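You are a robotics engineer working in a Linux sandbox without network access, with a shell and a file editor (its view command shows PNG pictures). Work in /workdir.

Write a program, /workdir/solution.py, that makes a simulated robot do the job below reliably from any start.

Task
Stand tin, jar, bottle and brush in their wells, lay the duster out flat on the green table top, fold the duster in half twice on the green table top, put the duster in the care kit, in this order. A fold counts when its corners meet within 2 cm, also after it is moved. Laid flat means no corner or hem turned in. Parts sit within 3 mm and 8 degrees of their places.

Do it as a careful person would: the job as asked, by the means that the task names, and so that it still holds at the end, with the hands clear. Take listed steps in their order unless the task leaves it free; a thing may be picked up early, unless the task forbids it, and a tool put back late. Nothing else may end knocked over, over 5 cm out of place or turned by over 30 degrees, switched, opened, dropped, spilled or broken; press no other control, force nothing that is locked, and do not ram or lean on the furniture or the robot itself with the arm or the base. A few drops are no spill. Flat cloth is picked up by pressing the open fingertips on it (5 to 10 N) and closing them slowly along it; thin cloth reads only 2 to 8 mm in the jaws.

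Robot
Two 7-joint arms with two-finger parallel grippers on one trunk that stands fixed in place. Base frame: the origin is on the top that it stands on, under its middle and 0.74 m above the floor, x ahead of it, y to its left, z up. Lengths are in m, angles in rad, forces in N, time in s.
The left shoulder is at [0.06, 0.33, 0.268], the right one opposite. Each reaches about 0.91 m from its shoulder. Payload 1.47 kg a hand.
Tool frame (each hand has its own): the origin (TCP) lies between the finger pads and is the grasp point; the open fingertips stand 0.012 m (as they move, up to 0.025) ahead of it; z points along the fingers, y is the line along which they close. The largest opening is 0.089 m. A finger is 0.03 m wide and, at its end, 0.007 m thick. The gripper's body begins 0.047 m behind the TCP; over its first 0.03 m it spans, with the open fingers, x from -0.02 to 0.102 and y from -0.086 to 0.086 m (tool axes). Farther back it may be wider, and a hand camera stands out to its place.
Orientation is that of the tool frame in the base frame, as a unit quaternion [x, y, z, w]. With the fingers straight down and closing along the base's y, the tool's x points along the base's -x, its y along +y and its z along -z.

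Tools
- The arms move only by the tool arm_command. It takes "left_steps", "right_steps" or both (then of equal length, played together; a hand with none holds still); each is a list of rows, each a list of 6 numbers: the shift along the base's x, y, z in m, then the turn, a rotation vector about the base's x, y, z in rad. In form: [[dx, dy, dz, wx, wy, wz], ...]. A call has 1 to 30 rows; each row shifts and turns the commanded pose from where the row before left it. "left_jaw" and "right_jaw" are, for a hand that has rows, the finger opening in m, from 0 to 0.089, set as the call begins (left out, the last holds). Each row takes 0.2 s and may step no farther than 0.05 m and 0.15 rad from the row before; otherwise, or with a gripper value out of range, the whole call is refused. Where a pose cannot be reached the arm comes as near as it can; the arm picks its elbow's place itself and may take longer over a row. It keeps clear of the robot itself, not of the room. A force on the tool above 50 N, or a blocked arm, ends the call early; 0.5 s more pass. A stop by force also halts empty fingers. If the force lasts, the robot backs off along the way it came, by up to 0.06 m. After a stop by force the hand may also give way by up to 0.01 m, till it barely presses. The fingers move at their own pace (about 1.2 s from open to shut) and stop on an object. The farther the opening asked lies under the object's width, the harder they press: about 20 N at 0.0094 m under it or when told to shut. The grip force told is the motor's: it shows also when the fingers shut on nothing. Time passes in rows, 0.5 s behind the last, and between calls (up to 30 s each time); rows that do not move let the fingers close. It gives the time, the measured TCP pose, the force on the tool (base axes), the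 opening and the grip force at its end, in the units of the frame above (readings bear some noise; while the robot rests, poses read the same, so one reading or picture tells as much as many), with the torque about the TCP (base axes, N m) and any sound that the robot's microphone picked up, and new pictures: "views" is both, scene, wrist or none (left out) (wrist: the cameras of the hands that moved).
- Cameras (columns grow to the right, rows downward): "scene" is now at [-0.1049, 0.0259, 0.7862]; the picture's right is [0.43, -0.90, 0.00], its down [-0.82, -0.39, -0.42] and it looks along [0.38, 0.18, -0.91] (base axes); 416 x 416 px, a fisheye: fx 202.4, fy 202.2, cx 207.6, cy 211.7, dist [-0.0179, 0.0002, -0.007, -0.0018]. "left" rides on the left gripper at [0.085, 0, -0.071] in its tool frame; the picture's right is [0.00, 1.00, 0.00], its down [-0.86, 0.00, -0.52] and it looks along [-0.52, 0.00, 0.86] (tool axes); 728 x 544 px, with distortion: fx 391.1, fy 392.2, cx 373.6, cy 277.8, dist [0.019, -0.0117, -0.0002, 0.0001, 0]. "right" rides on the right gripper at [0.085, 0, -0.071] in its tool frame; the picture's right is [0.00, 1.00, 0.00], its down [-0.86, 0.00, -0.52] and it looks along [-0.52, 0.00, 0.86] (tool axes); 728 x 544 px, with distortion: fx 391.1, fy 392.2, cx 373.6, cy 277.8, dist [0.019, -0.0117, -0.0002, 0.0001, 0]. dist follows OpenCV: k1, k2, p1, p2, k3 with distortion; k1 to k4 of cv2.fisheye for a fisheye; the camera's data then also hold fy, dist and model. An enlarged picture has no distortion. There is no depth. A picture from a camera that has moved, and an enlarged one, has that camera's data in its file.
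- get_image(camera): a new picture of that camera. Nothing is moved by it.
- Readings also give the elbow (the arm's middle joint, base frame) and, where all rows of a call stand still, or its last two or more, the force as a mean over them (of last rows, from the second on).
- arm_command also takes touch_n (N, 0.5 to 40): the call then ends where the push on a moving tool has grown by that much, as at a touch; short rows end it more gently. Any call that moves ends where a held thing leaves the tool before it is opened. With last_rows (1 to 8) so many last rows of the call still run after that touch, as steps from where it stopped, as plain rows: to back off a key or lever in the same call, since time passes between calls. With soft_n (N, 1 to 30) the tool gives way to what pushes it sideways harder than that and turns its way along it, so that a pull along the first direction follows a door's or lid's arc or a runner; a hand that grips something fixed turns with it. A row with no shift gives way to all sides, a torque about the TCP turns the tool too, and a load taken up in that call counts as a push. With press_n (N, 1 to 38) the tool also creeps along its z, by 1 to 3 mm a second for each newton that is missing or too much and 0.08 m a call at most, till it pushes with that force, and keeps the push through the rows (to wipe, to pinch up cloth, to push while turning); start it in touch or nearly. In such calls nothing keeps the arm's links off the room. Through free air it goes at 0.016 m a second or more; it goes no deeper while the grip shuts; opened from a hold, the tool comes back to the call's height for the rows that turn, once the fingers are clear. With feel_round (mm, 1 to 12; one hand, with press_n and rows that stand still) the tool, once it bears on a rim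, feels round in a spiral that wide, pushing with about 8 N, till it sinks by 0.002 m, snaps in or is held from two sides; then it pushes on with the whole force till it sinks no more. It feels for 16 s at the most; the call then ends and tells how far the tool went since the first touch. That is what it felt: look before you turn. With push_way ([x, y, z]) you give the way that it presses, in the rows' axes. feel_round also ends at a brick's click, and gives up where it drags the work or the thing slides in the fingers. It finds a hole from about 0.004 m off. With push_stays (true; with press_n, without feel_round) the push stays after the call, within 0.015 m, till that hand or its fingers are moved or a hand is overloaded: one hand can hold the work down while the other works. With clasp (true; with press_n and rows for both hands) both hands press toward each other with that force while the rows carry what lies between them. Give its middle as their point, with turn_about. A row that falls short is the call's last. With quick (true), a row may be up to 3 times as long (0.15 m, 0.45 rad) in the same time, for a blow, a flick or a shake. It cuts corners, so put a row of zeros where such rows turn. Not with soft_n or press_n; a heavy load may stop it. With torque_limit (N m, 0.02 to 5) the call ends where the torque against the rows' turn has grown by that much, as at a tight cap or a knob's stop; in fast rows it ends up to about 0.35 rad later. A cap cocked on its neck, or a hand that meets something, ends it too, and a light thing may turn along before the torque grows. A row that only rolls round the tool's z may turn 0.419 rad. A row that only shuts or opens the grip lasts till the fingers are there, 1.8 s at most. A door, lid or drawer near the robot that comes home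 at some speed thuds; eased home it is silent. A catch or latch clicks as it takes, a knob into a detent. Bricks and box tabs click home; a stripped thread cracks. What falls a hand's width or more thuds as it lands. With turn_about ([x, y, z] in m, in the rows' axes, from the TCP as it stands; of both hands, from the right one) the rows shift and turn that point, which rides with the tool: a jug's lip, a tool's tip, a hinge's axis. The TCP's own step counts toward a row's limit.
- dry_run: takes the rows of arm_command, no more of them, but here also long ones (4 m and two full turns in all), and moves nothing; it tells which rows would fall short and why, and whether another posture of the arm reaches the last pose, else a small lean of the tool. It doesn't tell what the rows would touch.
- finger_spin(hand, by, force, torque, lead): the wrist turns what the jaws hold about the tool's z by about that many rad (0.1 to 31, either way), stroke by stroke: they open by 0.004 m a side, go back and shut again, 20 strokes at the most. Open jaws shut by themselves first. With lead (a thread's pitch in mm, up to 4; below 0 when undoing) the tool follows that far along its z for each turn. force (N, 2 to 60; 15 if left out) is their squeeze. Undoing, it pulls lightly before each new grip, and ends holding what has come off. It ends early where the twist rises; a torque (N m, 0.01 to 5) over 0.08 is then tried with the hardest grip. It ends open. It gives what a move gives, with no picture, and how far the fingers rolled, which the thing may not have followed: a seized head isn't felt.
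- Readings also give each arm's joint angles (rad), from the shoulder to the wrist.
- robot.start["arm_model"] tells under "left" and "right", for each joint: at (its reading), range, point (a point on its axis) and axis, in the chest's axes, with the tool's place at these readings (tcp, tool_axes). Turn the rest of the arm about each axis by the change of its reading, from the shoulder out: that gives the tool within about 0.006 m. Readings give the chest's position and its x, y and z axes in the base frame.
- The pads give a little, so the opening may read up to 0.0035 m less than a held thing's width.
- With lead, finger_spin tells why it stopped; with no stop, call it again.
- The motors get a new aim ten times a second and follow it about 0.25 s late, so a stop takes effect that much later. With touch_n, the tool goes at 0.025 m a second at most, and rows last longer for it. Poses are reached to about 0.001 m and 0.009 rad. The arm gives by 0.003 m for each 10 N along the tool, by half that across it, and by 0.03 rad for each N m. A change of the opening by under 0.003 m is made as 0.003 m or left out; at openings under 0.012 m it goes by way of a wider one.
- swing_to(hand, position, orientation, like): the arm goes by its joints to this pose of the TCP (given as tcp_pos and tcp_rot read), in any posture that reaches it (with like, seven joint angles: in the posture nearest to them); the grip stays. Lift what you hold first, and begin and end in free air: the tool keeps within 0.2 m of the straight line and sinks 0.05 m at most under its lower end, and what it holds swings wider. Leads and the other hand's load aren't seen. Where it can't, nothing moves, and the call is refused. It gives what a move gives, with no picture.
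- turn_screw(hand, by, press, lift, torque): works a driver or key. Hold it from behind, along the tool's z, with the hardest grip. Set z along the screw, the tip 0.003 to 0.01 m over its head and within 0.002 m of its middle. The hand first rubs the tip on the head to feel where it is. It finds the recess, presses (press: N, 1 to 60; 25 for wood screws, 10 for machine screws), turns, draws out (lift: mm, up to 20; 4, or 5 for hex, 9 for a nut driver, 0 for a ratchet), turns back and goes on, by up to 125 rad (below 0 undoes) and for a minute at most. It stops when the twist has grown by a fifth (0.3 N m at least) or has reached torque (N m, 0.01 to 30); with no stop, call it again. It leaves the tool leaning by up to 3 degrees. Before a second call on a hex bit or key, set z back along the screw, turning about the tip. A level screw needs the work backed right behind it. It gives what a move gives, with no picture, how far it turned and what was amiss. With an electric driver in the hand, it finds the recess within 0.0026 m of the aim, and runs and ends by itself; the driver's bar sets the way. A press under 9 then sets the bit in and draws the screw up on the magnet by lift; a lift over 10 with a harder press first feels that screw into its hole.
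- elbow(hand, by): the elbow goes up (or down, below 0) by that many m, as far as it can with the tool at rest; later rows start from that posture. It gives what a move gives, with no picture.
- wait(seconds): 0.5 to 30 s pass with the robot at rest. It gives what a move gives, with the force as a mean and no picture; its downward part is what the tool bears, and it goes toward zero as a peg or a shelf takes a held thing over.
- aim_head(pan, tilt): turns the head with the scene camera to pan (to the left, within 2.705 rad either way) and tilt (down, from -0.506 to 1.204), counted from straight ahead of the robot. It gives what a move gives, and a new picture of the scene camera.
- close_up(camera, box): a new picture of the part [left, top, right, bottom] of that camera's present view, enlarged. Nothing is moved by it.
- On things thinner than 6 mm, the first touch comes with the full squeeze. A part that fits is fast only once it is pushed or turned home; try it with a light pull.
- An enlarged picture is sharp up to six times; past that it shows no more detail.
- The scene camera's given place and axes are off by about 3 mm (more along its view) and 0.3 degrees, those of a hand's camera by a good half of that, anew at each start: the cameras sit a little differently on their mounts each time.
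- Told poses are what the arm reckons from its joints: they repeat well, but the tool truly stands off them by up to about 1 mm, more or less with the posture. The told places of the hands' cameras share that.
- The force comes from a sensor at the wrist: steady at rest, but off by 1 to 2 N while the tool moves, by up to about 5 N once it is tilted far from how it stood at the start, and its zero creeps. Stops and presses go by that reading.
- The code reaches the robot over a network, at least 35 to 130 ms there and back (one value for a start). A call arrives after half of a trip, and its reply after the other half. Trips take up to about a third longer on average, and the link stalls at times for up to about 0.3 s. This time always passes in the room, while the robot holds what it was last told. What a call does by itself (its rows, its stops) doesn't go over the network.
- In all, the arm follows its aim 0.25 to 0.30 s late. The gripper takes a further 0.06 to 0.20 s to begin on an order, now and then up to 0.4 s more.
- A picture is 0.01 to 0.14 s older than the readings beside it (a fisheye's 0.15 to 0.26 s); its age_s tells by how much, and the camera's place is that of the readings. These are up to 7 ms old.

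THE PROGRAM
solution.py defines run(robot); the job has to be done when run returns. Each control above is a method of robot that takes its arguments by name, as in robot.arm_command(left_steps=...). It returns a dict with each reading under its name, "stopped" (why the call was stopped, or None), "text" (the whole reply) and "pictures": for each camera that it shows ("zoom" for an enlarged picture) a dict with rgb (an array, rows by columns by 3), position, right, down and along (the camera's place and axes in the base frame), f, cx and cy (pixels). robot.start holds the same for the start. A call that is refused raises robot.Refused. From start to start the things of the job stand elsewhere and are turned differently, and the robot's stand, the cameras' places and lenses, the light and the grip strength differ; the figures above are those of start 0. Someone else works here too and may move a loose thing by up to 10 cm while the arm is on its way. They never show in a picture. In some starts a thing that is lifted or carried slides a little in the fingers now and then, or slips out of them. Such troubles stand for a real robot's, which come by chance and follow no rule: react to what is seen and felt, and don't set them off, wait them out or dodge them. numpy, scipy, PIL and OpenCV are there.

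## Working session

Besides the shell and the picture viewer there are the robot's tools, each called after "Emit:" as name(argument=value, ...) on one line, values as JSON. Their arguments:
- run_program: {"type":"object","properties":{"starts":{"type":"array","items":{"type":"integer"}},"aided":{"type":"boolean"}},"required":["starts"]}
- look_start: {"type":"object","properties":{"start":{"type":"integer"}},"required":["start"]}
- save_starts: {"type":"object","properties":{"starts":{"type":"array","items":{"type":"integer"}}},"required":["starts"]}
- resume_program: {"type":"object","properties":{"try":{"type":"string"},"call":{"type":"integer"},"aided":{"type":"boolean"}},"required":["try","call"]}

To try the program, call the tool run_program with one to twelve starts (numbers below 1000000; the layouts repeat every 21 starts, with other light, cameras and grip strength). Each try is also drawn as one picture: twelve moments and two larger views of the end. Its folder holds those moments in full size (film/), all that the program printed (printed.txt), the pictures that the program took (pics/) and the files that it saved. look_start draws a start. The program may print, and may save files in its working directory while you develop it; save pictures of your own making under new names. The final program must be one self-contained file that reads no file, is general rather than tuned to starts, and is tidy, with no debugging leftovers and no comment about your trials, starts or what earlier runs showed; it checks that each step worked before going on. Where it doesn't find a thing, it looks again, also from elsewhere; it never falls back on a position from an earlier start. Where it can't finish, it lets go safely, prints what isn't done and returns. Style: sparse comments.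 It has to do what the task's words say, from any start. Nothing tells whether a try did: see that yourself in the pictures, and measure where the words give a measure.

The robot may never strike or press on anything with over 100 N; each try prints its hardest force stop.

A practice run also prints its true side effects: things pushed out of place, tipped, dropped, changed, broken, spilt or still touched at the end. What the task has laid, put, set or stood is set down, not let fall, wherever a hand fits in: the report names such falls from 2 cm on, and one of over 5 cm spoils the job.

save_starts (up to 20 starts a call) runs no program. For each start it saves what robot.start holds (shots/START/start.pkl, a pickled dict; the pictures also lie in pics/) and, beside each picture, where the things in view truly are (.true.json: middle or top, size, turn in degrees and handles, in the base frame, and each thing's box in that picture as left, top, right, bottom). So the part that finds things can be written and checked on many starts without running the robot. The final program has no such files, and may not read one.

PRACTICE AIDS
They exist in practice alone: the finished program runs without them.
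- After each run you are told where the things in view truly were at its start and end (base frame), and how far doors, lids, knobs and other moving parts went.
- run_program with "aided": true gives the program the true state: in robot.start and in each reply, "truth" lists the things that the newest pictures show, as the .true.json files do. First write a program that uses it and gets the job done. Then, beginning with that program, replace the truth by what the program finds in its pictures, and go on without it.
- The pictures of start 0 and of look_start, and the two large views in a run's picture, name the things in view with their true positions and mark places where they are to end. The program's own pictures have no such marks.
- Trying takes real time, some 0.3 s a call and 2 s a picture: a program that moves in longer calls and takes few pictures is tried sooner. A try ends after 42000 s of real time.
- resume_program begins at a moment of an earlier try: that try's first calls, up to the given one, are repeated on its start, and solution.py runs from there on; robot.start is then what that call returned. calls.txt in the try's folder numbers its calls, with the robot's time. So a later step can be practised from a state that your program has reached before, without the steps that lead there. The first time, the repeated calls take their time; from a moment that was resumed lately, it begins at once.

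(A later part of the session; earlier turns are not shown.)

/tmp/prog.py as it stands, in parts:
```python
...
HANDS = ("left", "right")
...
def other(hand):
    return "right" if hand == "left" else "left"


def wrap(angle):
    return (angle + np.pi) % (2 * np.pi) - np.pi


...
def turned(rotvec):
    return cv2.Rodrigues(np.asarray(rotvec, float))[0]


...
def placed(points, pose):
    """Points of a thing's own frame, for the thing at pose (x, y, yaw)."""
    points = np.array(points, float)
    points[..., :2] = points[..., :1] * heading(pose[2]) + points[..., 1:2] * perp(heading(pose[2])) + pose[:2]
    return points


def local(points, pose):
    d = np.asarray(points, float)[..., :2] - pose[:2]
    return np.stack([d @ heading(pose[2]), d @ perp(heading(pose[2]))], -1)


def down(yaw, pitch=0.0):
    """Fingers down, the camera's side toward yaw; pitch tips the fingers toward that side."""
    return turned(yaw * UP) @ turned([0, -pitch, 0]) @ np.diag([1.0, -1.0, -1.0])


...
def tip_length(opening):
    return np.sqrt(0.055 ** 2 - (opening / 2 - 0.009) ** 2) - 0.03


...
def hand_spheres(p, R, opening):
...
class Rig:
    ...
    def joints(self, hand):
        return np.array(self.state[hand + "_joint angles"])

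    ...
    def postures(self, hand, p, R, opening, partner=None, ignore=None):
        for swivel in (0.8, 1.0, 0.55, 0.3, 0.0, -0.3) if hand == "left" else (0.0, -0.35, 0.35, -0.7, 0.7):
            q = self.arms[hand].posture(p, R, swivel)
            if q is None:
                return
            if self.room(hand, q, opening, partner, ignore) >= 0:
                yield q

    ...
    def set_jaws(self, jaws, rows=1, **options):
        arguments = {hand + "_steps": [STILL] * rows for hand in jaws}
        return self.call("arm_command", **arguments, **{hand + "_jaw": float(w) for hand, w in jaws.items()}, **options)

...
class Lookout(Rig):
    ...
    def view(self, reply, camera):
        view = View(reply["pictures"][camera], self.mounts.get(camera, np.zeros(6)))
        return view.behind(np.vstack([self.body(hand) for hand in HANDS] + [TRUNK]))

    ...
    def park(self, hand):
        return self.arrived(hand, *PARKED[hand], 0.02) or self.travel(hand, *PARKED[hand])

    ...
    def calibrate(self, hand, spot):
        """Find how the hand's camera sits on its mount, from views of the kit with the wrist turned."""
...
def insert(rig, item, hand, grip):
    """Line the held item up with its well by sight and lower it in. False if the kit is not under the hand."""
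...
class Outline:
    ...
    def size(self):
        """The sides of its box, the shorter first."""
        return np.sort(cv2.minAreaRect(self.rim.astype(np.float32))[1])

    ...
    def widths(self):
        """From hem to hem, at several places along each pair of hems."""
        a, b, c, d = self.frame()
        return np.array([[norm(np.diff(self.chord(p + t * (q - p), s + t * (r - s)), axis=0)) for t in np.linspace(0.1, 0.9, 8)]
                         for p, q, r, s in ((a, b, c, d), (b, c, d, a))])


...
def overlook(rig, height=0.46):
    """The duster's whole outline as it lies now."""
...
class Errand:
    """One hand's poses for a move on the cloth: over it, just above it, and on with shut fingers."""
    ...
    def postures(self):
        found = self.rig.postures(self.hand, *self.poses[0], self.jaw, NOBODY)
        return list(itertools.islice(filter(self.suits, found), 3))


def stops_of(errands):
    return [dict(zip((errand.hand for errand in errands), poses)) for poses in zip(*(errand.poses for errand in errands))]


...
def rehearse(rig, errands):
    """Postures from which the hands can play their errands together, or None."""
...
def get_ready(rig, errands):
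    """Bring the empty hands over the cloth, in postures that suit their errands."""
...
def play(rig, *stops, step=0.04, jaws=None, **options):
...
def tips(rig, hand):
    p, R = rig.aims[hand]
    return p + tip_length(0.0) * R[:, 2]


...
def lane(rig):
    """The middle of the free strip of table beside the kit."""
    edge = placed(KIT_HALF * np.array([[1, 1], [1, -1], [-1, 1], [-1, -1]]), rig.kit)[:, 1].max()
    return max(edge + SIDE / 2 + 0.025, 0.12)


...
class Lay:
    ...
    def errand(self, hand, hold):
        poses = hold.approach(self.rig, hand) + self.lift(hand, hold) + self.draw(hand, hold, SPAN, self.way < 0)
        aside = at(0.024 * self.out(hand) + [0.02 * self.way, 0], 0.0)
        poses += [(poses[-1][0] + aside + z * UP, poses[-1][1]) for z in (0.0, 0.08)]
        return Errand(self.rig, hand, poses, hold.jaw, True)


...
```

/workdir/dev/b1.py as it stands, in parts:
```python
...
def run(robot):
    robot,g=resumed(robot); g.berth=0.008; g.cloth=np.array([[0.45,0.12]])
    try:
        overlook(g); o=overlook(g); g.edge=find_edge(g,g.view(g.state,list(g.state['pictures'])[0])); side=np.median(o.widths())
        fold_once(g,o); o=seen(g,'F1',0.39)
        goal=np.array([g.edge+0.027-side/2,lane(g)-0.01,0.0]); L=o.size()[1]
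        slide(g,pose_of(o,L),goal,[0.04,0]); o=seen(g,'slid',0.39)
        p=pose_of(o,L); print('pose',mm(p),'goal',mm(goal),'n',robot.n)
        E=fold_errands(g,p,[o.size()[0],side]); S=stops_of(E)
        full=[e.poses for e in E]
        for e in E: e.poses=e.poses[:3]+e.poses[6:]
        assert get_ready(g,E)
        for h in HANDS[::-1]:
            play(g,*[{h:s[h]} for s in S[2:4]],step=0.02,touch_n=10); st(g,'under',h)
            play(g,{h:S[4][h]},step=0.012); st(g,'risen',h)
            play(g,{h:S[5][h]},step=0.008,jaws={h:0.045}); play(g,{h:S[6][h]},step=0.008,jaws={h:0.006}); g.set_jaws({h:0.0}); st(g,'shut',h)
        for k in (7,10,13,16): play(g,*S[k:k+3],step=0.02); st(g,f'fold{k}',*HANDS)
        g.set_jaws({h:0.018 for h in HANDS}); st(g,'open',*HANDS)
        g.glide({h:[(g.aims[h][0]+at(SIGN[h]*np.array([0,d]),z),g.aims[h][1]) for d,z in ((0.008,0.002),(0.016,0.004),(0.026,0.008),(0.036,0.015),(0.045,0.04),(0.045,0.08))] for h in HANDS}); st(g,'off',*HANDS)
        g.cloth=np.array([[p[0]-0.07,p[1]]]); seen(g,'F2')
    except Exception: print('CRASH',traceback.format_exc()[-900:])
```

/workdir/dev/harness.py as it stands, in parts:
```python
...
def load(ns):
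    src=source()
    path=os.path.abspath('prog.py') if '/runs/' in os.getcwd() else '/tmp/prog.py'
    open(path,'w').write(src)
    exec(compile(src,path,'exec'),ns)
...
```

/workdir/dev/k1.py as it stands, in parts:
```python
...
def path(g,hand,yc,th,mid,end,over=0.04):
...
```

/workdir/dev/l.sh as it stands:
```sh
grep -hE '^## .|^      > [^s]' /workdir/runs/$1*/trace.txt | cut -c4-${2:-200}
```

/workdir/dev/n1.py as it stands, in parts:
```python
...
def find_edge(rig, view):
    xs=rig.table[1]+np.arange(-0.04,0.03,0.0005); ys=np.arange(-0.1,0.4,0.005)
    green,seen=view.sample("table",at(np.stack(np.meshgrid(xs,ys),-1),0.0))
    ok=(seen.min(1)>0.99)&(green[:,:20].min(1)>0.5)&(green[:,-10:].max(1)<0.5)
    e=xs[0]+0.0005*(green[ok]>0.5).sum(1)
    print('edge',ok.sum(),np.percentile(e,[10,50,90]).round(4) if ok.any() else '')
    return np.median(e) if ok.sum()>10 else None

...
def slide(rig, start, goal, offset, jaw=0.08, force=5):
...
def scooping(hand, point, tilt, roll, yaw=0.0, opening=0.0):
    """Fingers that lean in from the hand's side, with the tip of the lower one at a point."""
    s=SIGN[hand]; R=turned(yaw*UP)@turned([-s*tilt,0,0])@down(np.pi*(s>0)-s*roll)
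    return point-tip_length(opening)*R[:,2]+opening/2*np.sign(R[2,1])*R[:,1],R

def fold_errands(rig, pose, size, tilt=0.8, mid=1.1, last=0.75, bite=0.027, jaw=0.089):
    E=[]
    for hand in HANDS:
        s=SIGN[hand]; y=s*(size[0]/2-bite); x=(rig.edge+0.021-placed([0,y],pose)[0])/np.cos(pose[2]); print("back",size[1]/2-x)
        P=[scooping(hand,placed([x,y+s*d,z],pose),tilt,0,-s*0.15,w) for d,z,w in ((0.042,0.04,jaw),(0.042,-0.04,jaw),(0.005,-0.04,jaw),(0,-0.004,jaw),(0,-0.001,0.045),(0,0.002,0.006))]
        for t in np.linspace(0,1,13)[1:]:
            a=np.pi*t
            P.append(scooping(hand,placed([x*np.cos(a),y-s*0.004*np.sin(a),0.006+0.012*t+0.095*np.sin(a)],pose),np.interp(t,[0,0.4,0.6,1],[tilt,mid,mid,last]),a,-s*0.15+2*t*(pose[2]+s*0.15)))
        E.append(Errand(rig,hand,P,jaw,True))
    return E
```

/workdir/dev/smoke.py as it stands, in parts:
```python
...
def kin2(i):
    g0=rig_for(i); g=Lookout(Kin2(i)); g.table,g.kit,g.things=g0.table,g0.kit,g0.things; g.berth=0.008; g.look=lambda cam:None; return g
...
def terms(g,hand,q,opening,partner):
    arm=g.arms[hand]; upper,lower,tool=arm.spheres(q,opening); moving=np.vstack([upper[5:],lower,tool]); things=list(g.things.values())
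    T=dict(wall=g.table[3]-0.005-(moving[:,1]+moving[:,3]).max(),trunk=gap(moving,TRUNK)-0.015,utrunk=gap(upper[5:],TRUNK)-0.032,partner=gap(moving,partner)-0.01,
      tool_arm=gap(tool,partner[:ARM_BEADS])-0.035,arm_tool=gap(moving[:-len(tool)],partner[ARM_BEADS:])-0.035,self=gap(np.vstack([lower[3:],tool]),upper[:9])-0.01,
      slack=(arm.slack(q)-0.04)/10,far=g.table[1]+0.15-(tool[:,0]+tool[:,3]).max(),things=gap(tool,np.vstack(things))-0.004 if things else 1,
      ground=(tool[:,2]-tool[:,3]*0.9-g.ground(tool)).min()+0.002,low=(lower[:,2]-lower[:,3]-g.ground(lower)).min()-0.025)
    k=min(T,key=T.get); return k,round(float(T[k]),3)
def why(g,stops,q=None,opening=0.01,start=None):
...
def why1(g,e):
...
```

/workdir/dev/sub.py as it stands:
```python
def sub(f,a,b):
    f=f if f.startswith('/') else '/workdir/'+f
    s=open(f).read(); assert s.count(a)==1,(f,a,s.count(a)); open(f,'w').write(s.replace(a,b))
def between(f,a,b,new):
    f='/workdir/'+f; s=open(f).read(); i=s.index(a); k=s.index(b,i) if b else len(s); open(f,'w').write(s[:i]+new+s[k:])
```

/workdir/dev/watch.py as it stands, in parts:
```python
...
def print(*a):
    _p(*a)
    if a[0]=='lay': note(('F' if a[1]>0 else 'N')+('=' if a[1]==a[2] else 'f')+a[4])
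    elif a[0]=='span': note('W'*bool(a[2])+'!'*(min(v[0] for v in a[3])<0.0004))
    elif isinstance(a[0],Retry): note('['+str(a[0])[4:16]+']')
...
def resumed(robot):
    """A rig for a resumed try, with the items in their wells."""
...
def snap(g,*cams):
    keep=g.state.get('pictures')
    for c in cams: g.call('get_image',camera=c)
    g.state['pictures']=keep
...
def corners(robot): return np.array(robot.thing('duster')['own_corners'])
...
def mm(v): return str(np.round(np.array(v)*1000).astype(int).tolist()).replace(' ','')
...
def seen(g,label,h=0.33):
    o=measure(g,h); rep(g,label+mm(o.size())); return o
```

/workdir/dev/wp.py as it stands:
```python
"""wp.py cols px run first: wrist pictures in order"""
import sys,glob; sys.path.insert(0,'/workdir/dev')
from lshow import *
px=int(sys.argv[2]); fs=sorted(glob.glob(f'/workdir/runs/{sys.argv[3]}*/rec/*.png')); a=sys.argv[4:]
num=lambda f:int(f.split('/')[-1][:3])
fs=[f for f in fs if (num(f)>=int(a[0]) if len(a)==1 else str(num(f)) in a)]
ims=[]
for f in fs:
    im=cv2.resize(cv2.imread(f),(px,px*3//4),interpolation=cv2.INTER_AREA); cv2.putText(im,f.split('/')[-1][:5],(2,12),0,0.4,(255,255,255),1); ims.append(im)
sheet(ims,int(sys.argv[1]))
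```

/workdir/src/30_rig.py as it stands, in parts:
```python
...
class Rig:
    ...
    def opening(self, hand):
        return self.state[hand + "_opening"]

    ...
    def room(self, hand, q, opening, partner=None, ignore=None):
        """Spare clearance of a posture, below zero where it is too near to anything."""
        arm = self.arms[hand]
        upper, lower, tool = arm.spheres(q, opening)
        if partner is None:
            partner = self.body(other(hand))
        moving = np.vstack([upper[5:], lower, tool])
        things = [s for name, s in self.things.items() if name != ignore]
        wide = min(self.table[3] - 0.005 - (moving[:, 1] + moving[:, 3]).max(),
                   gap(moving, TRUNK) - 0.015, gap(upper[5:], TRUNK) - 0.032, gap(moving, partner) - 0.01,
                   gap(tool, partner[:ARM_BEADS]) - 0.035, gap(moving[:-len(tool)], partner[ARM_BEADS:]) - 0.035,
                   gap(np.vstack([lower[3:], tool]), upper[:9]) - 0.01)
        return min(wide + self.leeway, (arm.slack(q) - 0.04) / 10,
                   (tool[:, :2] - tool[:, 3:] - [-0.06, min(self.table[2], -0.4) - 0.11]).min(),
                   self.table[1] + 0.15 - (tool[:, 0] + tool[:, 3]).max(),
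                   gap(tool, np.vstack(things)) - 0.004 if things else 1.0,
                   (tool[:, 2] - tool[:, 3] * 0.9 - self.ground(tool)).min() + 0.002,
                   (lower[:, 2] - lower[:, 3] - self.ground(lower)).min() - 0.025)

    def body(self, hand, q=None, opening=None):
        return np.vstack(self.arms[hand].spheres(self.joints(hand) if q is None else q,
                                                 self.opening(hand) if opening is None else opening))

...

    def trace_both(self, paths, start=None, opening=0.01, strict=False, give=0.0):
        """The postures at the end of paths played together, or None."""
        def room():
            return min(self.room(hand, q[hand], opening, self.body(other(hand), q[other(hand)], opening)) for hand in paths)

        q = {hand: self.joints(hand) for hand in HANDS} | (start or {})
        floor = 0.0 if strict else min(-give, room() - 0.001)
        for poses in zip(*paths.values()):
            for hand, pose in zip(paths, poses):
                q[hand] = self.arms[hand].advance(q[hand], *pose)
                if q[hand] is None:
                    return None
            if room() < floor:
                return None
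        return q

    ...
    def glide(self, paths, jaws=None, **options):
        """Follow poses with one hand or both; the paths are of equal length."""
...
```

View /workdir/viz/m.png

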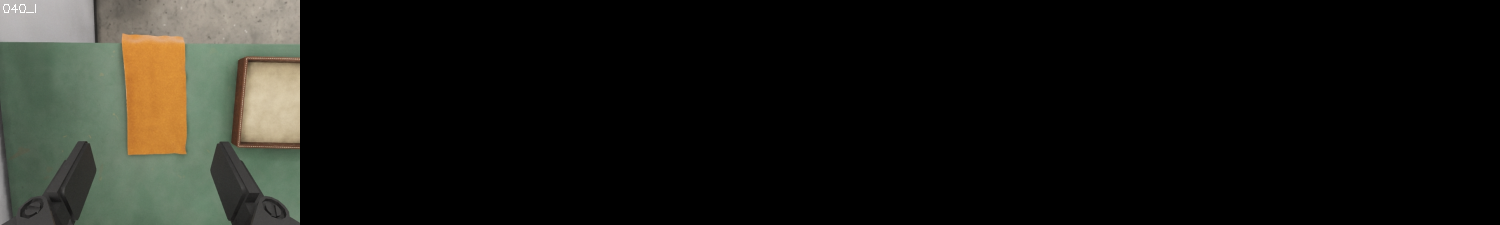

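```bash
cd /workdir && cat > dev/k3.py <<'EOF'
exec(open('/workdir/dev/smoke.py').read().split("if __name__")[0])
exec(open('/workdir/dev/n1.py').read())
g=kin2(4); g.edge=0.5955
E=fold_errands(g,np.array([g.edge+0.031-0.1445,0.11,0.02]),[0.147,0.289]); S=stops_of(E)
for e in E: e.poses=e.poses[:3]+e.poses[6:]
q={e.hand:e.postures[0] for e in E}; T=stops_of(E)
print(why(g,T[1:3],q,0.089,T[0]),why(g,T[1:],q,0.01,T[0]))
print([why1(g,e) for e in E],bool(rehearse(g,E)),get_ready(g,E))
for h in HANDS[::-1]:
    print(why(g,[{h:s[h]} for s in S[2:5]],opening=0.089))
    play(g,*[{h:s[h]} for s in S[2:7]]); g.set_jaws({h:0.0})
play(g,*S[7:]); print([g.joints(h).round(2) for h in HANDS],len(S))
EOF
python dev/k3.py 2>&1 | head -5
```

```text
back 0.009042971496094093
back 0.010903219535780495
Traceback (most recent call last):
  File "/workdir/dev/k3.py", line 6, in <module>
    q={e.hand:e.postures[0] for e in E}; T=stops_of(E)
```

```bash
cd /workdir && cat > /tmp/t.py <<'EOF'
exec(open('/workdir/dev/smoke.py').read().split("if __name__")[0])
exec(open('/workdir/dev/n1.py').read())
g=kin2(4); g.edge=0.5955
E=fold_errands(g,np.array([g.edge+0.031-0.1445,0.11,0.02]),[0.147,0.289]); S=stops_of(E)
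for e in E:
    e.poses=e.poses[:3]+e.poses[6:]; print(e.hand,len(e.postures))
    s=hand_spheres(*e.poses[2],0.089); print(np.c_[s,s[:,0]-s[:,3]-g.edge][s[:,2]-s[:,3]<0.005].round(3))
EOF
python /tmp/t.py
```

```text
back 0.009042971496094093
back 0.010903219535780495
left 0
[[ 0.627  0.204 -0.039  0.004  0.028]
 [ 0.62   0.206 -0.039  0.004  0.021]
 [ 0.613  0.207 -0.039  0.004  0.013]
 [ 0.606  0.208 -0.039  0.004  0.006]
 [ 0.626  0.218 -0.03   0.008  0.023]
 [ 0.611  0.221 -0.03   0.008  0.007]
 [ 0.621  0.238 -0.021  0.015  0.011]
 [ 0.623  0.25  -0.017  0.015  0.013]
 [ 0.625  0.263 -0.013  0.015  0.015]
 [ 0.627  0.273  0.     0.018  0.013]]
right 2
[[ 0.607  0.018 -0.039  0.004  0.008]
 [ 0.614  0.019 -0.039  0.004  0.015]
 [ 0.622  0.02  -0.039  0.004  0.022]
 [ 0.629  0.021 -0.039  0.004  0.029]
 [ 0.612  0.005 -0.03   0.008  0.009]
 [ 0.628  0.007 -0.03   0.008  0.025]
 [ 0.623 -0.012 -0.021  0.015  0.012]
 [ 0.625 -0.025 -0.017  0.015  0.014]
 [ 0.627 -0.038 -0.013  0.015  0.016]
 [ 0.628 -0.048  0.     0.018  0.015]]
```

```bash
cd /workdir && sed -i 's/e.poses=e.poses\[:3\]+e.poses\[6:\]/e.poses=e.poses[:2]+e.poses[6:]/' dev/k3.py dev/b1.py && python dev/k3.py 2>&1 | head -9
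```

```text
back 0.009042971496094093
back 0.010903219535780495
(0.008, 'far', 'right', 5, (0.619, 0.051, 0.021), '') (0.008, 'far', 'right', 5, (0.619, 0.051, 0.021), '')
['0.8:ok 1.0:ok 0.5:ok', '-0.0:slack@106 -0.3:ok 0.3:slack@106'] True True
(0.006, 'partner', 'right', 4, (0.613, 0.088, 0.036), '')
Traceback (most recent call last):
  File "/workdir/dev/k3.py", line 11, in <module>
    play(g,*[{h:s[h]} for s in S[2:7]]); g.set_jaws({h:0.0})
    ~~~~^^^^^^^^^^^^^^^^^^^^^^^^^^^^^^^
```

```bash
cd /workdir && python - <<'EOF'
import sys; sys.path.insert(0,'dev')
from sub import *
sub('src/30_rig.py','''    def trace_both(self, paths, start=None, opening=0.01, strict=False, give=0.0):''','''    def trace_both(self, paths, start=None, opening=None, strict=False, give=0.0):''')
sub('src/30_rig.py','''            return min(self.room(hand, q[hand], opening, self.body(other(hand), q[other(hand)], opening)) for hand in paths)''','''            return min(self.room(hand, q[hand], opening or self.opening(hand), self.body(other(hand), q[other(hand)], opening))
                       for hand in paths)''')
s=open('dev/k3.py').read().replace("    play(g,*[{h:s[h]} for s in S[2:7]]); g.set_jaws({h:0.0})","    play(g,*[{h:s[h]} for s in S[2:5]]); play(g,{h:S[5][h]},jaws={h:0.045}); play(g,{h:S[6][h]},jaws={h:0.006}); g.set_jaws({h:0.0})"); open('dev/k3.py','w').write(s)
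sub('dev/b1.py',"        overlook(g); o=overlook(g);","        g.park('right'); g.calibrate('left',[min(g.kit[0],0.4),max(g.kit[1]+0.06,-0.1)]); overlook(g); o=overlook(g);")
EOF
python dev/k3.py 2>&1 | head -9; cp dev/b1.py solution.py
```

```text
back 0.009042971496094093
back 0.010903219535780495
(0.008, 'far', 'right', 5, (0.619, 0.051, 0.021), '') (0.008, 'far', 'right', 5, (0.619, 0.051, 0.021), '')
['0.8:ok 1.0:ok 0.5:ok', '-0.0:slack@106 -0.3:ok 0.3:slack@106'] True True
(0.006, 'partner', 'right', 4, (0.613, 0.088, 0.036), '')
(-0.005, 'partner', 'left', 4, (0.613, 0.137, 0.036), '')
[array([ 1.84,  0.62, -1.59,  2.85,  1.78,  1.25, -1.01]), array([-0.34,  0.74,  1.01,  2.65, -0.08, -0.38, -2.56])] 19
```

```bash
cd /workdir && sed -i 's/bite=0.027, jaw=0.089/bite=0.027, jaw=0.078/' dev/n1.py && sed -i 's/opening=0.089))/opening=0.078))/' dev/k3.py && python dev/k3.py 2>&1 | tail -4
```

```text
['0.8:ok 1.0:ok 0.5:ok', '-0.0:slack@106 -0.3:ok 0.3:slack@106'] True True
(0.012, 'far', 'right', 0, (0.615, 0.04, 0.053), '')
(0.003, 'partner', 'left', 4, (0.614, 0.144, 0.035), '')
[array([ 1.84,  0.6 , -1.59,  2.85,  1.78,  1.24, -1.01]), array([-0.34,  0.74,  1.01,  2.65, -0.08, -0.38, -2.55])] 19
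```

Emit:
resume_program(try="095_start130", call=311, aided=true)

```text
start 130: the program ran to its end; ended at 765 s after 107 calls; force stops 0; side effects: none; picture: runs/113_start130/film.png
truly, at the start (base frame, m): care kit middle [0.46, -0.238, 0.015], turned 89.0 degrees; horsehair brush middle [0.238, -0.107, 0.018], turned 162.0 degrees; balm tin middle [0.263, -0.349, 0.014], turned -115.0 degrees; wax jar middle [0.166, -0.18, 0.021], turned 34.0 degrees; lotion bottle middle [0.327, 0.007, 0.042], turned 154.0 degrees; duster middle [0.32, 0.21, 0.016], its own corners [[0.358, 0.094, 0.001], [0.325, 0.194, 0.001], [0.223, 0.299, 0.001], [0.392, 0.233, 0.001]], 25% lying open; green table top top [0.25, 0.012, 0.0], turned 0.0 degrees; care kit top [0.461, -0.188, 0.005], turned 89.0 degrees
truly, at the end (base frame, m): care kit middle [0.46, -0.238, 0.015], turned 89.0 degrees; horsehair brush middle [0.458, -0.337, 0.03], turned 179.0 degrees; balm tin middle [0.521, -0.325, 0.026], turned -111.0 degrees; wax jar middle [0.395, -0.314, 0.033], turned -22.0 degrees; lotion bottle middle [0.392, -0.36, 0.054], turned 9.0 degrees; duster middle [0.396, 0.115, 0.007], its own corners [[0.323, 0.043, 0.008], [0.322, 0.045, 0.009], [0.326, 0.05, 0.011], [0.33, 0.063, 0.001]], 25% lying open; green table top top [0.25, 0.012, 0.0], turned 0.0 degrees; care kit top [0.461, -0.188, 0.005], turned 89.0 degrees
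```

```bash
cd /workdir && sh dev/l.sh 113 220;  python dev/wp.py 5 300 113 50
```

```text
mount [ 0.4  0.1 -5.   2.2 -0.3 -0.2] 3 5.306390695865997
look n=16 area 0.984 sides [282 280 283 285] 0.96 (array([0., 3., 0., 4.]), array([282., 285.]), array([287., 292.]))
look n=18 area 0.982 sides [281 281 283 285] 0.96 (array([ 0.,  4., -0.,  4.]), array([282., 286.]), array([285., 291.]))
edge 92 [0.5945 0.5955 0.597 ]
pinched n= 35 [0.0019, 0.0019]
look n=41 area 0.504 sides [289 138 287 141] 0.5 
F1[146,297] 03:29/30[13,-26,6] 12:5/5[5,-2,1] top 0.025
look n=51 area 0.501 sides [295 138 281 138] 0.49 
slid[147,299] 03:21/22[-7,-20,7] 12:6/7[3,-5,4] top 0.028
pose [477,108,24] goal [480,110,0] n 51
back 0.0022406496949773924
back 0.004461499337132857
under n 58 [[335,30,8],[621,40,-5],[618,45,-9],[342,50,1]] tips [[611,167,62],[612,92,-18]] [779,775]
risen n 60 [[335,30,8],[621,44,19],[619,49,14],[342,50,1]] tips [[611,166,62],[612,97,18]] [779,775]
shut n 64 [[335,30,8],[620,48,27],[619,52,21],[342,50,1]] tips [[611,166,62],[616,67,7]] [779,19]
under n 66 [[335,30,8],[620,48,27],[619,52,21],[342,50,1]] tips [[611,130,-18],[616,67,7]] [779,19]
risen n 68 [[335,30,8],[620,48,27],[619,52,21],[342,50,1]] tips [[611,125,18],[616,67,7]] [779,19]
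shut n 72 [[335,30,8],[620,48,27],[619,52,21],[342,50,1]] tips [[616,156,5],[616,67,7]] [19,19]
fold7 n 75 [[335,30,8],[577,43,91],[577,50,87],[342,50,1]] tips [[575,154,76],[576,66,76]] [19,19]
fold10 n 78 [[334,30,8],[478,39,118],[478,47,117],[342,50,1]] tips [[476,150,107],[478,65,107]] [19,19]
fold13 n 83 [[334,30,8],[379,38,96],[377,47,94],[342,50,1]] tips [[377,149,82],[380,62,82]] [19,19]
fold16 n 86 [[332,31,9],[340,40,40],[335,46,34],[337,51,1]] tips [[336,150,18],[340,58,18]] [19,23]
open n 89 [[332,30,9],[337,40,32],[337,47,32],[337,51,1]] tips [[336,148,18],[340,62,19]] [179,179]
off n 92 [[323,43,8],[322,45,9],[326,50,11],[330,63,1]] tips [[336,197,98],[339,12,97]] [179,179]
look n=107 area 0.259 sides [144 142 148 137] 0.25 
F2[150,157] 21/22 [[-2,-7,8],[-3,-5,9],[1,0,11],[5,13,1]] top 0.041
```

View /workdir/viz/m.png

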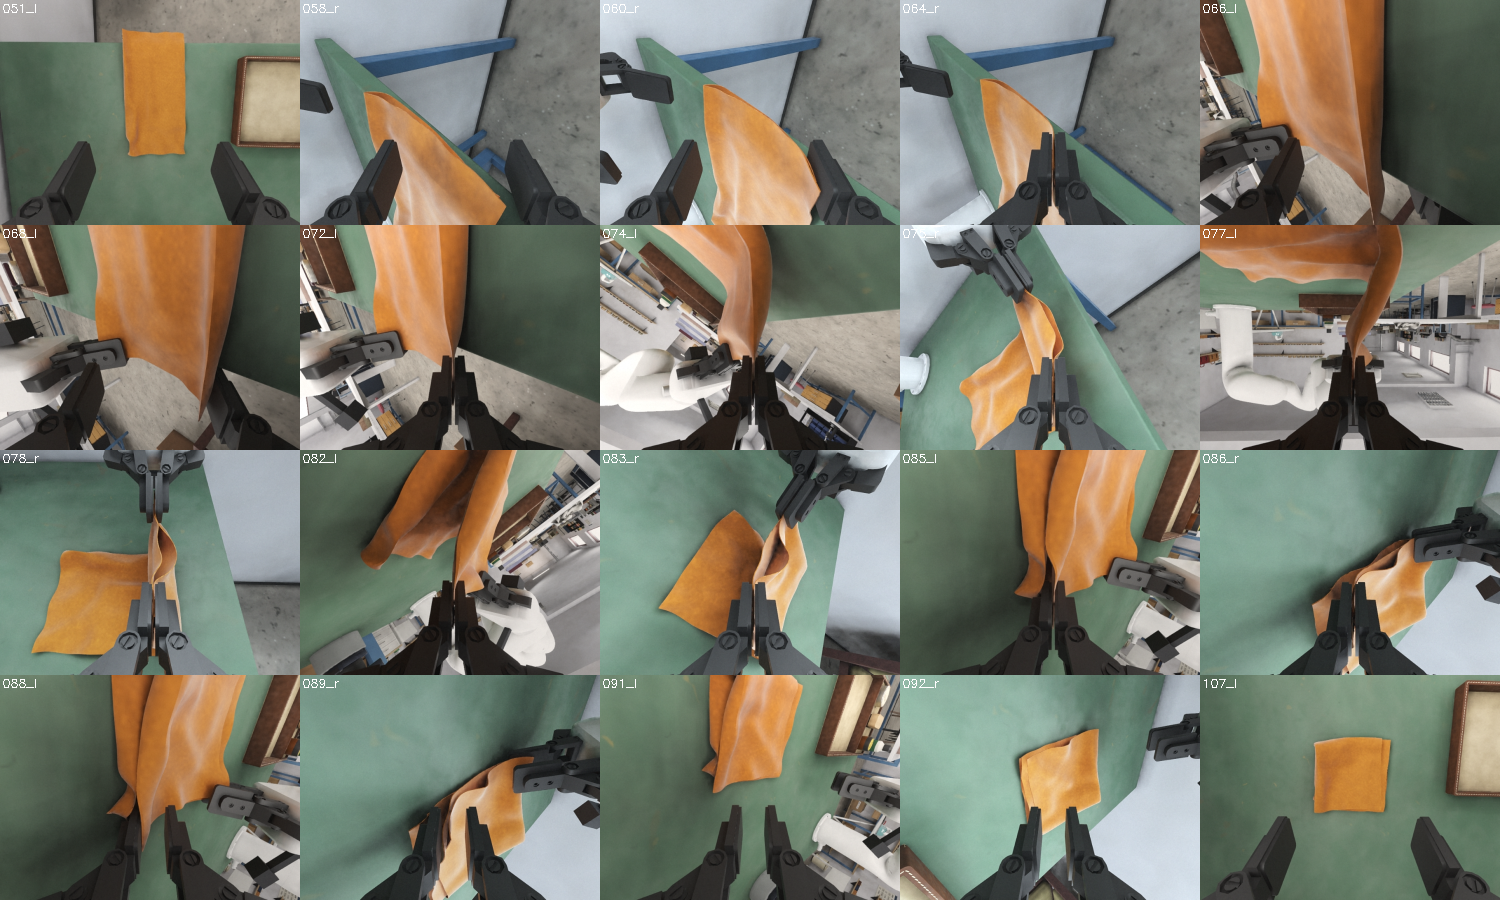

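```bash
cd /workdir && grep -v '^      [qc]' runs/113_start130/trace.txt | cut -c1-220 | sed -n '/^\[29 /,/^\[41 /p'; python -c "
import cv2,numpy as np
a=[cv2.imread(f'runs/113_start130/rec/{n}.png')[y:y+400,x:x+480] for n,x,y in (('041_left',120,40),('051_left',140,40),('092_right',160,60))]
cv2.imwrite('viz/m.png',np.hstack(a))"
```

```text
[29 t=636.2 73s] arm_command {'left_jaw': 0.04, 'right_jaw': 0.04} L n=4 p=[0.41, 0.242, 0.0841] F=[0.3, -0.1, -0.4] o=0.0399/0.1 R n=4 p=[0.3976, -0.0118, 0.0841] F=[0.6, 0.4, 0.5] o=0.0399/0.1
[30 t=None 74s] get_image {'camera': 'left'}
[31 t=639.2 78s] arm_command {'touch_n': 6} L n=6 p=[0.4105, 0.2427, 0.0319] F=[0.2, -0.1, -0.3] o=0.0399/0.0 R n=6 p=[0.3972, -0.0129, 0.0316] F=[0.3, 0.2, 0.2] o=0.0399/0.1
[32 t=640.8 85s] arm_command {'press_n': 5.0, 'push_way': [0, 0, -1]} L n=5 p=[0.4112, 0.2425, 0.0254] F=[-0.8, -0.1, 5.2] o=0.0403/0.5 R n=5 p=[0.3986, -0.012, 0.0251] F=[-0.9, -0.5, 7.1] o=0.0403/0.9
[33 t=642.4 91s] arm_command {'press_n': 5.0, 'push_way': [0, 0, -1]} L n=5 p=[0.4112, 0.2425, 0.0254] F=[-1.0, -0.1, 5.2] o=0.0403/0.4 R n=5 p=[0.3984, -0.0121, 0.0252] F=[0.6, 0.2, 4.5] o=0.0403/0.3
[34 t=645.8 111s] arm_command {'left_jaw': 0.005, 'right_jaw': 0.005, 'press_n': 5.0, 'push_way': [0, 0, -1]} L n=5 p=[0.4118, 0.2423, 0.0264] F=[-0.3, -0.5, 5.2] o=0.0046/0.6 R n=5 p=[0.3984, -0.012, 0.026] F=[0.4, 0.3,
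[35 t=647.6 123s] arm_command {'left_jaw': 0.0, 'right_jaw': 0.0, 'press_n': 5.0, 'push_way': [0, 0, -1]} L n=4 p=[0.4118, 0.2423, 0.0263] F=[-0.1, -0.3, 5.0] o=0.0019/28.4 R n=4 p=[0.3981, -0.0121, 0.0259] F=[0.5, 0.3, 
## pinched n= 35 [0.0019, 0.0019]
[36 t=654.4 170s] arm_command {} L n=30 p=[0.5001, 0.2379, 0.0981] F=[0.3, -0.2, -0.7] o=0.0019/28.0 R n=30 p=[0.3698, 0.0218, 0.0981] F=[0.6, 0.3, 0.4] o=0.0019/28.1
[37 t=656.2 184s] arm_command {} L n=6 p=[0.4356, 0.2784, 0.0328] F=[0.7, 0.5, 0.0] o=0.0019/28.7 R n=6 p=[0.3025, 0.0633, 0.0315] F=[0.4, 0.1, 0.5] o=0.0019/28.0
[38 t=659.2 198s] arm_command {'left_jaw': 0.035, 'right_jaw': 0.035} L n=9 p=[0.4143, 0.2915, 0.1333] F=[0.5, 0.2, -0.5] o=0.0353/0.0 R n=9 p=[0.2814, 0.0766, 0.1317] F=[0.2, 0.3, 0.6] o=0.035/0.0
[39 t=663.5 202s] arm_command {} R n=18 p=[0.3307, -0.3863, 0.3292] F=[0.6, 0.0, 0.3] o=0.035/0.0
[40 t=666.2 204s] arm_command {'left_jaw': 0.089} L n=10 p=[0.3677, 0.1434, 0.2906] F=[0.5, 0.2, -0.4] o=0.0889/0.1
[41 t=None 205s] get_image {'camera': 'left'}
```

View /workdir/viz/m.png

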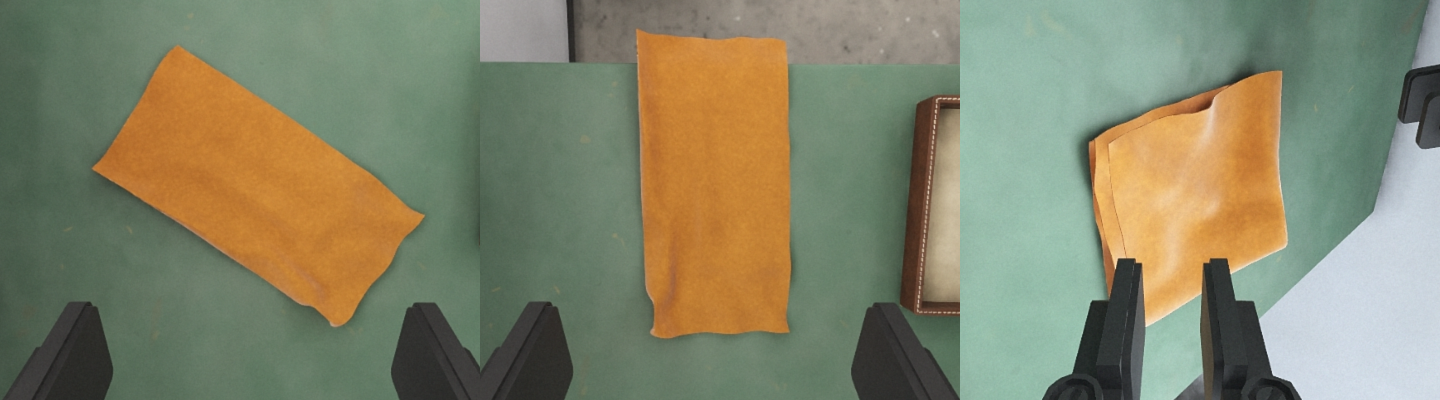

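```bash
cd /workdir && cat > /tmp/t.py <<'EOF'
exec(open('/workdir/dev/smoke.py').read().split("if __name__")[0])
exec(open('/workdir/dev/n1.py').read().replace('print("back",size[1]/2-x)','pass'))
for i in (4,1,5,19,7,8):
  g=kin2(i); g.edge=0.545 if i in (1,8,17,19) else 0.595
  for dy in (-0.015,0.0):
    out=[]
    for t in ((0.8,0.8,0.75),(0.65,0.8,0.65),(0.55,0.55,0.55)):
        E=fold_errands(g,np.array([g.edge+0.027-0.1445,lane(g)+dy,0]),[0.289,0.289],*t)
        for e in E: e.poses=e.poses[:2]+e.poses[6:]
        out.append([why1(g,e).split(' ')[k][:16] if len(why1(g,e).split(' '))>k else why1(g,e) for e,k in zip(E,(0,1))]+[bool(rehearse(g,E))])
    print(i,round(lane(g)+dy,3),out)
EOF
python /tmp/t.py
```

```text
4 0.105 [['0.8:ok', '-0.3:ok', True], ['0.8:ok', '-0.3:ok', True], ['0.8:ok', '-0.3:ok', True]]
4 0.12 [['', '-0.3:ok', False], ['0.8:ok', '-0.3:ok', True], ['0.8:ok', '-0.3:ok', True]]
1 0.117 [['0.8:q@13[1.8', '-0.3:self@11', False], ['0.8:q@13[1.9', '-0.3:self@11', False], ['0.8:q@13[2.2', '-0.3:ok', False]]
1 0.132 [['0.8:q@14[1.7', '-0.3:self@11', False], ['0.8:q@13[1.9', '-0.3:self@12', False], ['0.8:q@13[2.1', '-0.3:ok', False]]
5 0.165 [['0.8:ok', '-0.3:ground@14', False], ['0.8:ok', '-0.3:ground@14', False], ['0.8:ok', '-0.3:ok', True]]
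5 0.18 [['', '-0.3:ground@14', False], ['0.8:wall@7', '-0.3:ok', False], ['0.8:ok', '-0.3:ok', True]]
19 0.202 [['', '-0.3:ground@14', False], ['0.8:wall@5', '-0.3:ground@14', False], ['0.8:q@14[1.8', '-0.3:ok', True]]
19 0.217 [['', '-0.3:ground@14', False], ['', '-0.3:ground@14', False], ['0.8:q@14[1.8', '-0.3:ok', True]]
7 0.106 [['0.8:ok', '-0.3:ok', True], ['0.8:ok', '-0.3:ok', True], ['0.8:ok', '-0.3:ok', True]]
7 0.121 [['', '-0.3:ok', False], ['0.8:ok', '-0.3:ok', True], ['0.8:ok', '-0.3:ok', True]]
8 0.165 [['', '-0.3:ground@14', False], ['0.8:q@14[1.7', '-0.3:ground@14', False], ['0.8:q@13[2.', '-0.3:ok', False]]
8 0.18 [['', '-0.3:ground@14', False], ['0.8:wall@7', '-0.3:ground@14', False], ['0.8:q@14[1.9', '-0.3:ok', True]]
```

```bash
cd /workdir && python - <<'EOF'
import sys; sys.path.insert(0,'dev')
from sub import *
between('dev/n1.py','def scooping',None,'''def scooping(hand, point, tilt, roll, yaw=0.0, opening=0.0, pitch=0.25):
    """Fingers that lean in from the hand's side, with the tip of the lower one at a point."""
    s=SIGN[hand]; R=turned(yaw*UP)@turned([0,pitch,0])@turned([-s*tilt,0,0])@down(np.pi*(s>0)-s*roll)
    return point-tip_length(opening)*R[:,2]+opening/2*np.sign(R[2,1])*R[:,1],R

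class Fold:
    def __init__(self, rig, hand, pose, size, tilt, mid, last, top, bite=0.027, jaw=0.078, slack=0.004):
        s=SIGN[hand]; y=s*(size[0]/2-bite); x=(rig.edge+0.021-placed([0,y],pose)[0])/np.cos(pose[2]); self.back=size[1]/2-x
        self.scoop=[scooping(hand,placed([x,y+s*d,z],pose),tilt,0,0,w) for d,z,w in ((0.042,0.04,jaw),(0.042,-0.04,jaw),(0.005,-0.04,jaw),(0,-0.004,jaw),(0,-0.001,0.045),(0,0.002,0.006))]
        self.arc=[]
        for t in np.linspace(0,1,13)[1:]:
            a=np.pi*t
            self.arc.append(scooping(hand,placed([x*np.cos(a),y-s*slack*np.sin(a),0.006+(top-0.006)*t+0.095*np.sin(a)],pose),np.interp(t,[0,0.4,0.6,1],[tilt,mid,mid,last]),a,2*t*pose[2]))
        self.leave=[scooping(hand,placed([-x,y+s*d,top+z],pose),last,np.pi,2*pose[2],0.02) for d,z in ((0,0),(0,0),(0.01,0),(0.02,0.001),(0.03,0.003),(0.04,0.012),(0.042,0.04),(0.042,0.08))]
        self.errand=Errand(rig,hand,[self.scoop[0],self.scoop[-1]]+self.arc+self.leave[-2:],jaw,True)

def plan_fold(rig,pose,size,top,**k):
    F={}
    for hand in HANDS:
        for t in ((0.8,1.1,0.75),(0.8,0.95,0.75),(0.8,0.8,0.75),(0.7,0.8,0.65),(0.65,0.65,0.65),(0.55,0.55,0.55)):
            f=Fold(rig,hand,pose,size,*t,top,**k); f.t=t
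            if f.errand.postures: F[hand]=f; break
        else: return None
    return F
''')
EOF
cat > /tmp/t.py <<'EOF'
exec(open('/workdir/dev/smoke.py').read().split("if __name__")[0])
exec(open('/workdir/dev/n1.py').read())
for i in (4,1,5,19,7,8):
  g=kin2(i); g.edge=0.545 if i in (1,8,17,19) else 0.595
  for w,dy in ((0.289,-0.012),(0.289,0.0),(0.145,-0.04),(0.145,-0.02)):
    pose=np.array([g.edge+0.027-0.1445,lane(g)+dy,0]); F=plan_fold(g,pose,[w,0.289],0.016)
    print(i,w,round(lane(g)+dy,3),F and ([f.t for f in F.values()],bool(rehearse(g,[f.errand for f in F.values()]))) or [why1(g,Fold(g,h,pose,[w,0.289],0.55,0.55,0.55,0.016).errand) for h in HANDS])
EOF
python /tmp/t.py
```

```text
4 0.289 0.108 ['0.8:ok 1.0:ok 0.5:ok', '']
4 0.289 0.12 ['0.8:ok 1.0:ok 0.5:ok', '']
4 0.145 0.08 ['0.8:ok 1.0:ok 0.5:ok', '']
4 0.145 0.1 ['0.8:ok 1.0:ok 0.5:ok', '']
1 0.289 0.12 ['0.8:ok 1.0:ok 0.5:ok', '-0.0:slack@136 -0.3:ground@14 0.3:slack@136']
1 0.289 0.132 ([(0.8, 1.1, 0.75), (0.7, 0.8, 0.65)], True)
1 0.145 0.092 ([(0.8, 1.1, 0.75), (0.8, 1.1, 0.75)], True)
1 0.145 0.112 ([(0.8, 1.1, 0.75), (0.8, 1.1, 0.75)], True)
5 0.289 0.168 ([(0.55, 0.55, 0.55), (0.55, 0.55, 0.55)], True)
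5 0.289 0.18 ([(0.55, 0.55, 0.55), (0.7, 0.8, 0.65)], True)
5 0.145 0.14 ([(0.8, 1.1, 0.75), (0.8, 1.1, 0.75)], True)
5 0.145 0.16 ([(0.8, 1.1, 0.75), (0.8, 1.1, 0.75)], True)
19 0.289 0.205 ['0.8:wall@15 1.0:wall@15 0.5:wall@15', '-0.0:slack@146 -0.3:ground@14 0.3:slack@146']
19 0.289 0.217 ['0.8:wall@15 1.0:wall@15 0.5:wall@15', '-0.0:slack@146 -0.3:ground@14 0.3:slack@146']
19 0.145 0.177 ([(0.8, 1.1, 0.75), (0.8, 1.1, 0.75)], True)
19 0.145 0.197 ([(0.8, 1.1, 0.75), (0.8, 1.1, 0.75)], True)
7 0.289 0.109 ([(0.7, 0.8, 0.65), (0.8, 1.1, 0.75)], True)
7 0.289 0.121 ([(0.7, 0.8, 0.65), (0.8, 1.1, 0.75)], True)
7 0.145 0.081 ([(0.8, 1.1, 0.75), (0.8, 1.1, 0.75)], True)
7 0.145 0.101 ([(0.8, 1.1, 0.75), (0.8, 1.1, 0.75)], True)
8 0.289 0.168 ['0.8:ok 1.0:ok 0.5:ok', '-0.0:slack@146 -0.3:ground@14 0.3:slack@136']
8 0.289 0.18 ([(0.55, 0.55, 0.55), (0.55, 0.55, 0.55)], True)
8 0.145 0.14 ([(0.8, 1.1, 0.75), (0.8, 1.1, 0.75)], True)
8 0.145 0.16 ([(0.8, 1.1, 0.75), (0.8, 1.1, 0.75)], True)
```

```bash
cd /workdir && sed -i 's/self.table\[1\] + 0.15 - (tool/self.table[1] + 0.18 - (tool/' src/30_rig.py && sed -i 's/far=g.table\[1\]+0.15/far=g.table[1]+0.18/' dev/smoke.py && python - <<'EOF'
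import sys; sys.path.insert(0,'dev')
from sub import *
sub('dev/n1.py','((0,0),(0,0),(0.01,0),(0.02,0.001),(0.03,0.003),(0.04,0.012),(0.042,0.04),(0.042,0.08))','((0,0),(0,0),(0.008,0.003),(0.016,0.007),(0.024,0.013),(0.031,0.022),(0.033,0.04),(0.033,0.08))')
sub('dev/n1.py','self.arc+self.leave[-2:]','self.arc+self.leave[-3:]')
sub('dev/n1.py',"def plan_fold(rig,pose,size,top,**k):","def plan_fold(rig,pose,size,top,first=0,**k):")
sub('dev/n1.py',"(0.55,0.55,0.55)):","(0.55,0.55,0.55))[first:]:")
EOF
python /tmp/t.py | grep 0.289
cat > dev/b2.py <<'EOF'
import sys; sys.path.insert(0,'/workdir/dev')
import harness,traceback,time; harness.load(globals()); exec(open('/workdir/dev/watch.py').read())
exec(open('/workdir/dev/n1.py').read())
def st(g,label,*cams):
    snap(g,*(cams or ('scene',))); print(label,'n',g.robot.n,mm(corners(g.robot)),'tips',mm([tips(g,h) for h in HANDS]),mm([g.opening(h)*10 for h in HANDS]))
def do_fold(g,p,size,top,order,first=0,**k):
    F=plan_fold(g,p,size,top,first,**k); print('plan',mm(p),[(f.t,round(f.back,4)) for f in F.values()]); assert get_ready(g,[f.errand for f in F.values()])
    for h in order:
        S=[{h:s} for s in F[h].scoop]
        play(g,*S[1:3],step=0.02,touch_n=10); st(g,'under',h); play(g,S[3],step=0.012)
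        play(g,S[4],step=0.008,jaws={h:0.045}); play(g,S[5],step=0.008,jaws={h:0.006}); g.set_jaws({h:0.0}); st(g,'shut',h)
    S=[{h:F[h].arc[k] for h in HANDS} for k in range(12)]
    for k in (0,6): play(g,*S[k:k+6],step=0.02); st(g,f'fold{k}','right')
    g.glide({h:F[h].leave for h in HANDS},{h:0.02 for h in HANDS}); st(g,'off','right')
    g.cloth=np.array([[p[0]-0.07,p[1]]])
def box_pose(o,yaw):
    (x,y),size,angle=cv2.minAreaRect(o.rim.astype(np.float32)); return np.array([x,y,yaw+wrap(4*(np.radians(angle)-yaw))/4])
def near_pose(o,L):
    p=box_pose(o,0.0); d=local(o.rim,p)[:,0].min(); return np.r_[placed([d+L/2,0],p),p[2]]
def run(robot):
    robot,g=resumed(robot); g.berth=0.008; g.cloth=np.array([[0.45,0.12]])
    try:
        overlook(g); o=overlook(g); g.edge=find_edge(g,g.view(g.state,list(g.state['pictures'])[0])); side=np.median(o.widths())
        goal=np.array([g.edge+0.025-side/2,lane(g),0.0]); L=o.size().mean(); print(side,L)
        slide(g,box_pose(o,0),goal,[0.085,0]); o=overlook(g); p=near_pose(o,L)
        do_fold(g,p,[side,side],0.012,HANDS[::-1],4,slack=0.012); o=seen(g,'F1',0.39); L=o.size()[1]
        goal=np.array([g.edge+0.025-side/2,lane(g)-0.01,0.0])
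        slide(g,box_pose(o,-np.pi/2),goal,[0.04,0]); o=seen(g,'slid',0.39); p=near_pose(o,L)
        do_fold(g,p,[o.size()[0],side],0.022,HANDS[::-1]); seen(g,'F2')
    except Exception: print('CRASH',traceback.format_exc()[-900:])
EOF
cp dev/b2.py solution.py
```

```text
4 0.289 0.108 ([(0.7, 0.8, 0.65), (0.7, 0.8, 0.65)], True)
4 0.289 0.12 ([(0.7, 0.8, 0.65), (0.8, 1.1, 0.75)], True)
1 0.289 0.12 ['0.8:ok 1.0:ok 0.5:ok', '-0.0:slack@136 -0.3:ground@14 0.3:slack@136']
1 0.289 0.132 ([(0.8, 1.1, 0.75), (0.7, 0.8, 0.65)], True)
5 0.289 0.168 ([(0.7, 0.8, 0.65), (0.55, 0.55, 0.55)], True)
5 0.289 0.18 ([(0.55, 0.55, 0.55), (0.7, 0.8, 0.65)], True)
19 0.289 0.205 ['0.8:ok 1.0:ok 0.5:ok', '-0.0:slack@146 -0.3:ground@14 0.3:slack@146']
19 0.289 0.217 ['0.8:wall@15 1.0:wall@15 0.5:wall@15', '-0.0:slack@146 -0.3:ground@14 0.3:slack@146']
7 0.289 0.109 ([(0.8, 0.8, 0.75), (0.8, 1.1, 0.75)], True)
7 0.289 0.121 ([(0.7, 0.8, 0.65), (0.8, 1.1, 0.75)], True)
8 0.289 0.168 ['0.8:ok 1.0:ok 0.5:ok', '-0.0:slack@146 -0.3:ground@14 0.3:slack@136']
8 0.289 0.18 ([(0.55, 0.55, 0.55), (0.55, 0.55, 0.55)], True)
```

Emit:
resume_program(try="095_start130", call=311, aided=true)

```text
start 130: the program ran to its end; ended at 752 s after 93 calls; force stops 0; side effects: none; picture: runs/114_start130/film.png
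truly, at the start (base frame, m): care kit middle [0.46, -0.238, 0.015], turned 89.0 degrees; horsehair brush middle [0.238, -0.107, 0.018], turned 162.0 degrees; balm tin middle [0.263, -0.349, 0.014], turned -115.0 degrees; wax jar middle [0.166, -0.18, 0.021], turned 34.0 degrees; lotion bottle middle [0.327, 0.007, 0.042], turned 154.0 degrees; duster middle [0.32, 0.21, 0.016], its own corners [[0.358, 0.094, 0.001], [0.325, 0.194, 0.001], [0.223, 0.299, 0.001], [0.392, 0.233, 0.001]], 25% lying open; green table top top [0.25, 0.012, 0.0], turned 0.0 degrees; care kit top [0.461, -0.188, 0.005], turned 89.0 degrees
truly, at the end (base frame, m): care kit middle [0.46, -0.238, 0.015], turned 89.0 degrees; horsehair brush middle [0.458, -0.337, 0.03], turned 179.0 degrees; balm tin middle [0.521, -0.325, 0.026], turned -111.0 degrees; wax jar middle [0.395, -0.314, 0.033], turned -22.0 degrees; lotion bottle middle [0.392, -0.36, 0.054], turned 9.0 degrees; duster middle [0.398, 0.116, 0.005], its own corners [[0.32, 0.051, 0.006], [0.336, 0.05, 0.003], [0.331, 0.051, 0.002], [0.325, 0.05, 0.011]], 25% lying open; green table top top [0.25, 0.012, 0.0], turned 0.0 degrees; care kit top [0.461, -0.188, 0.005], turned 89.0 degrees
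```

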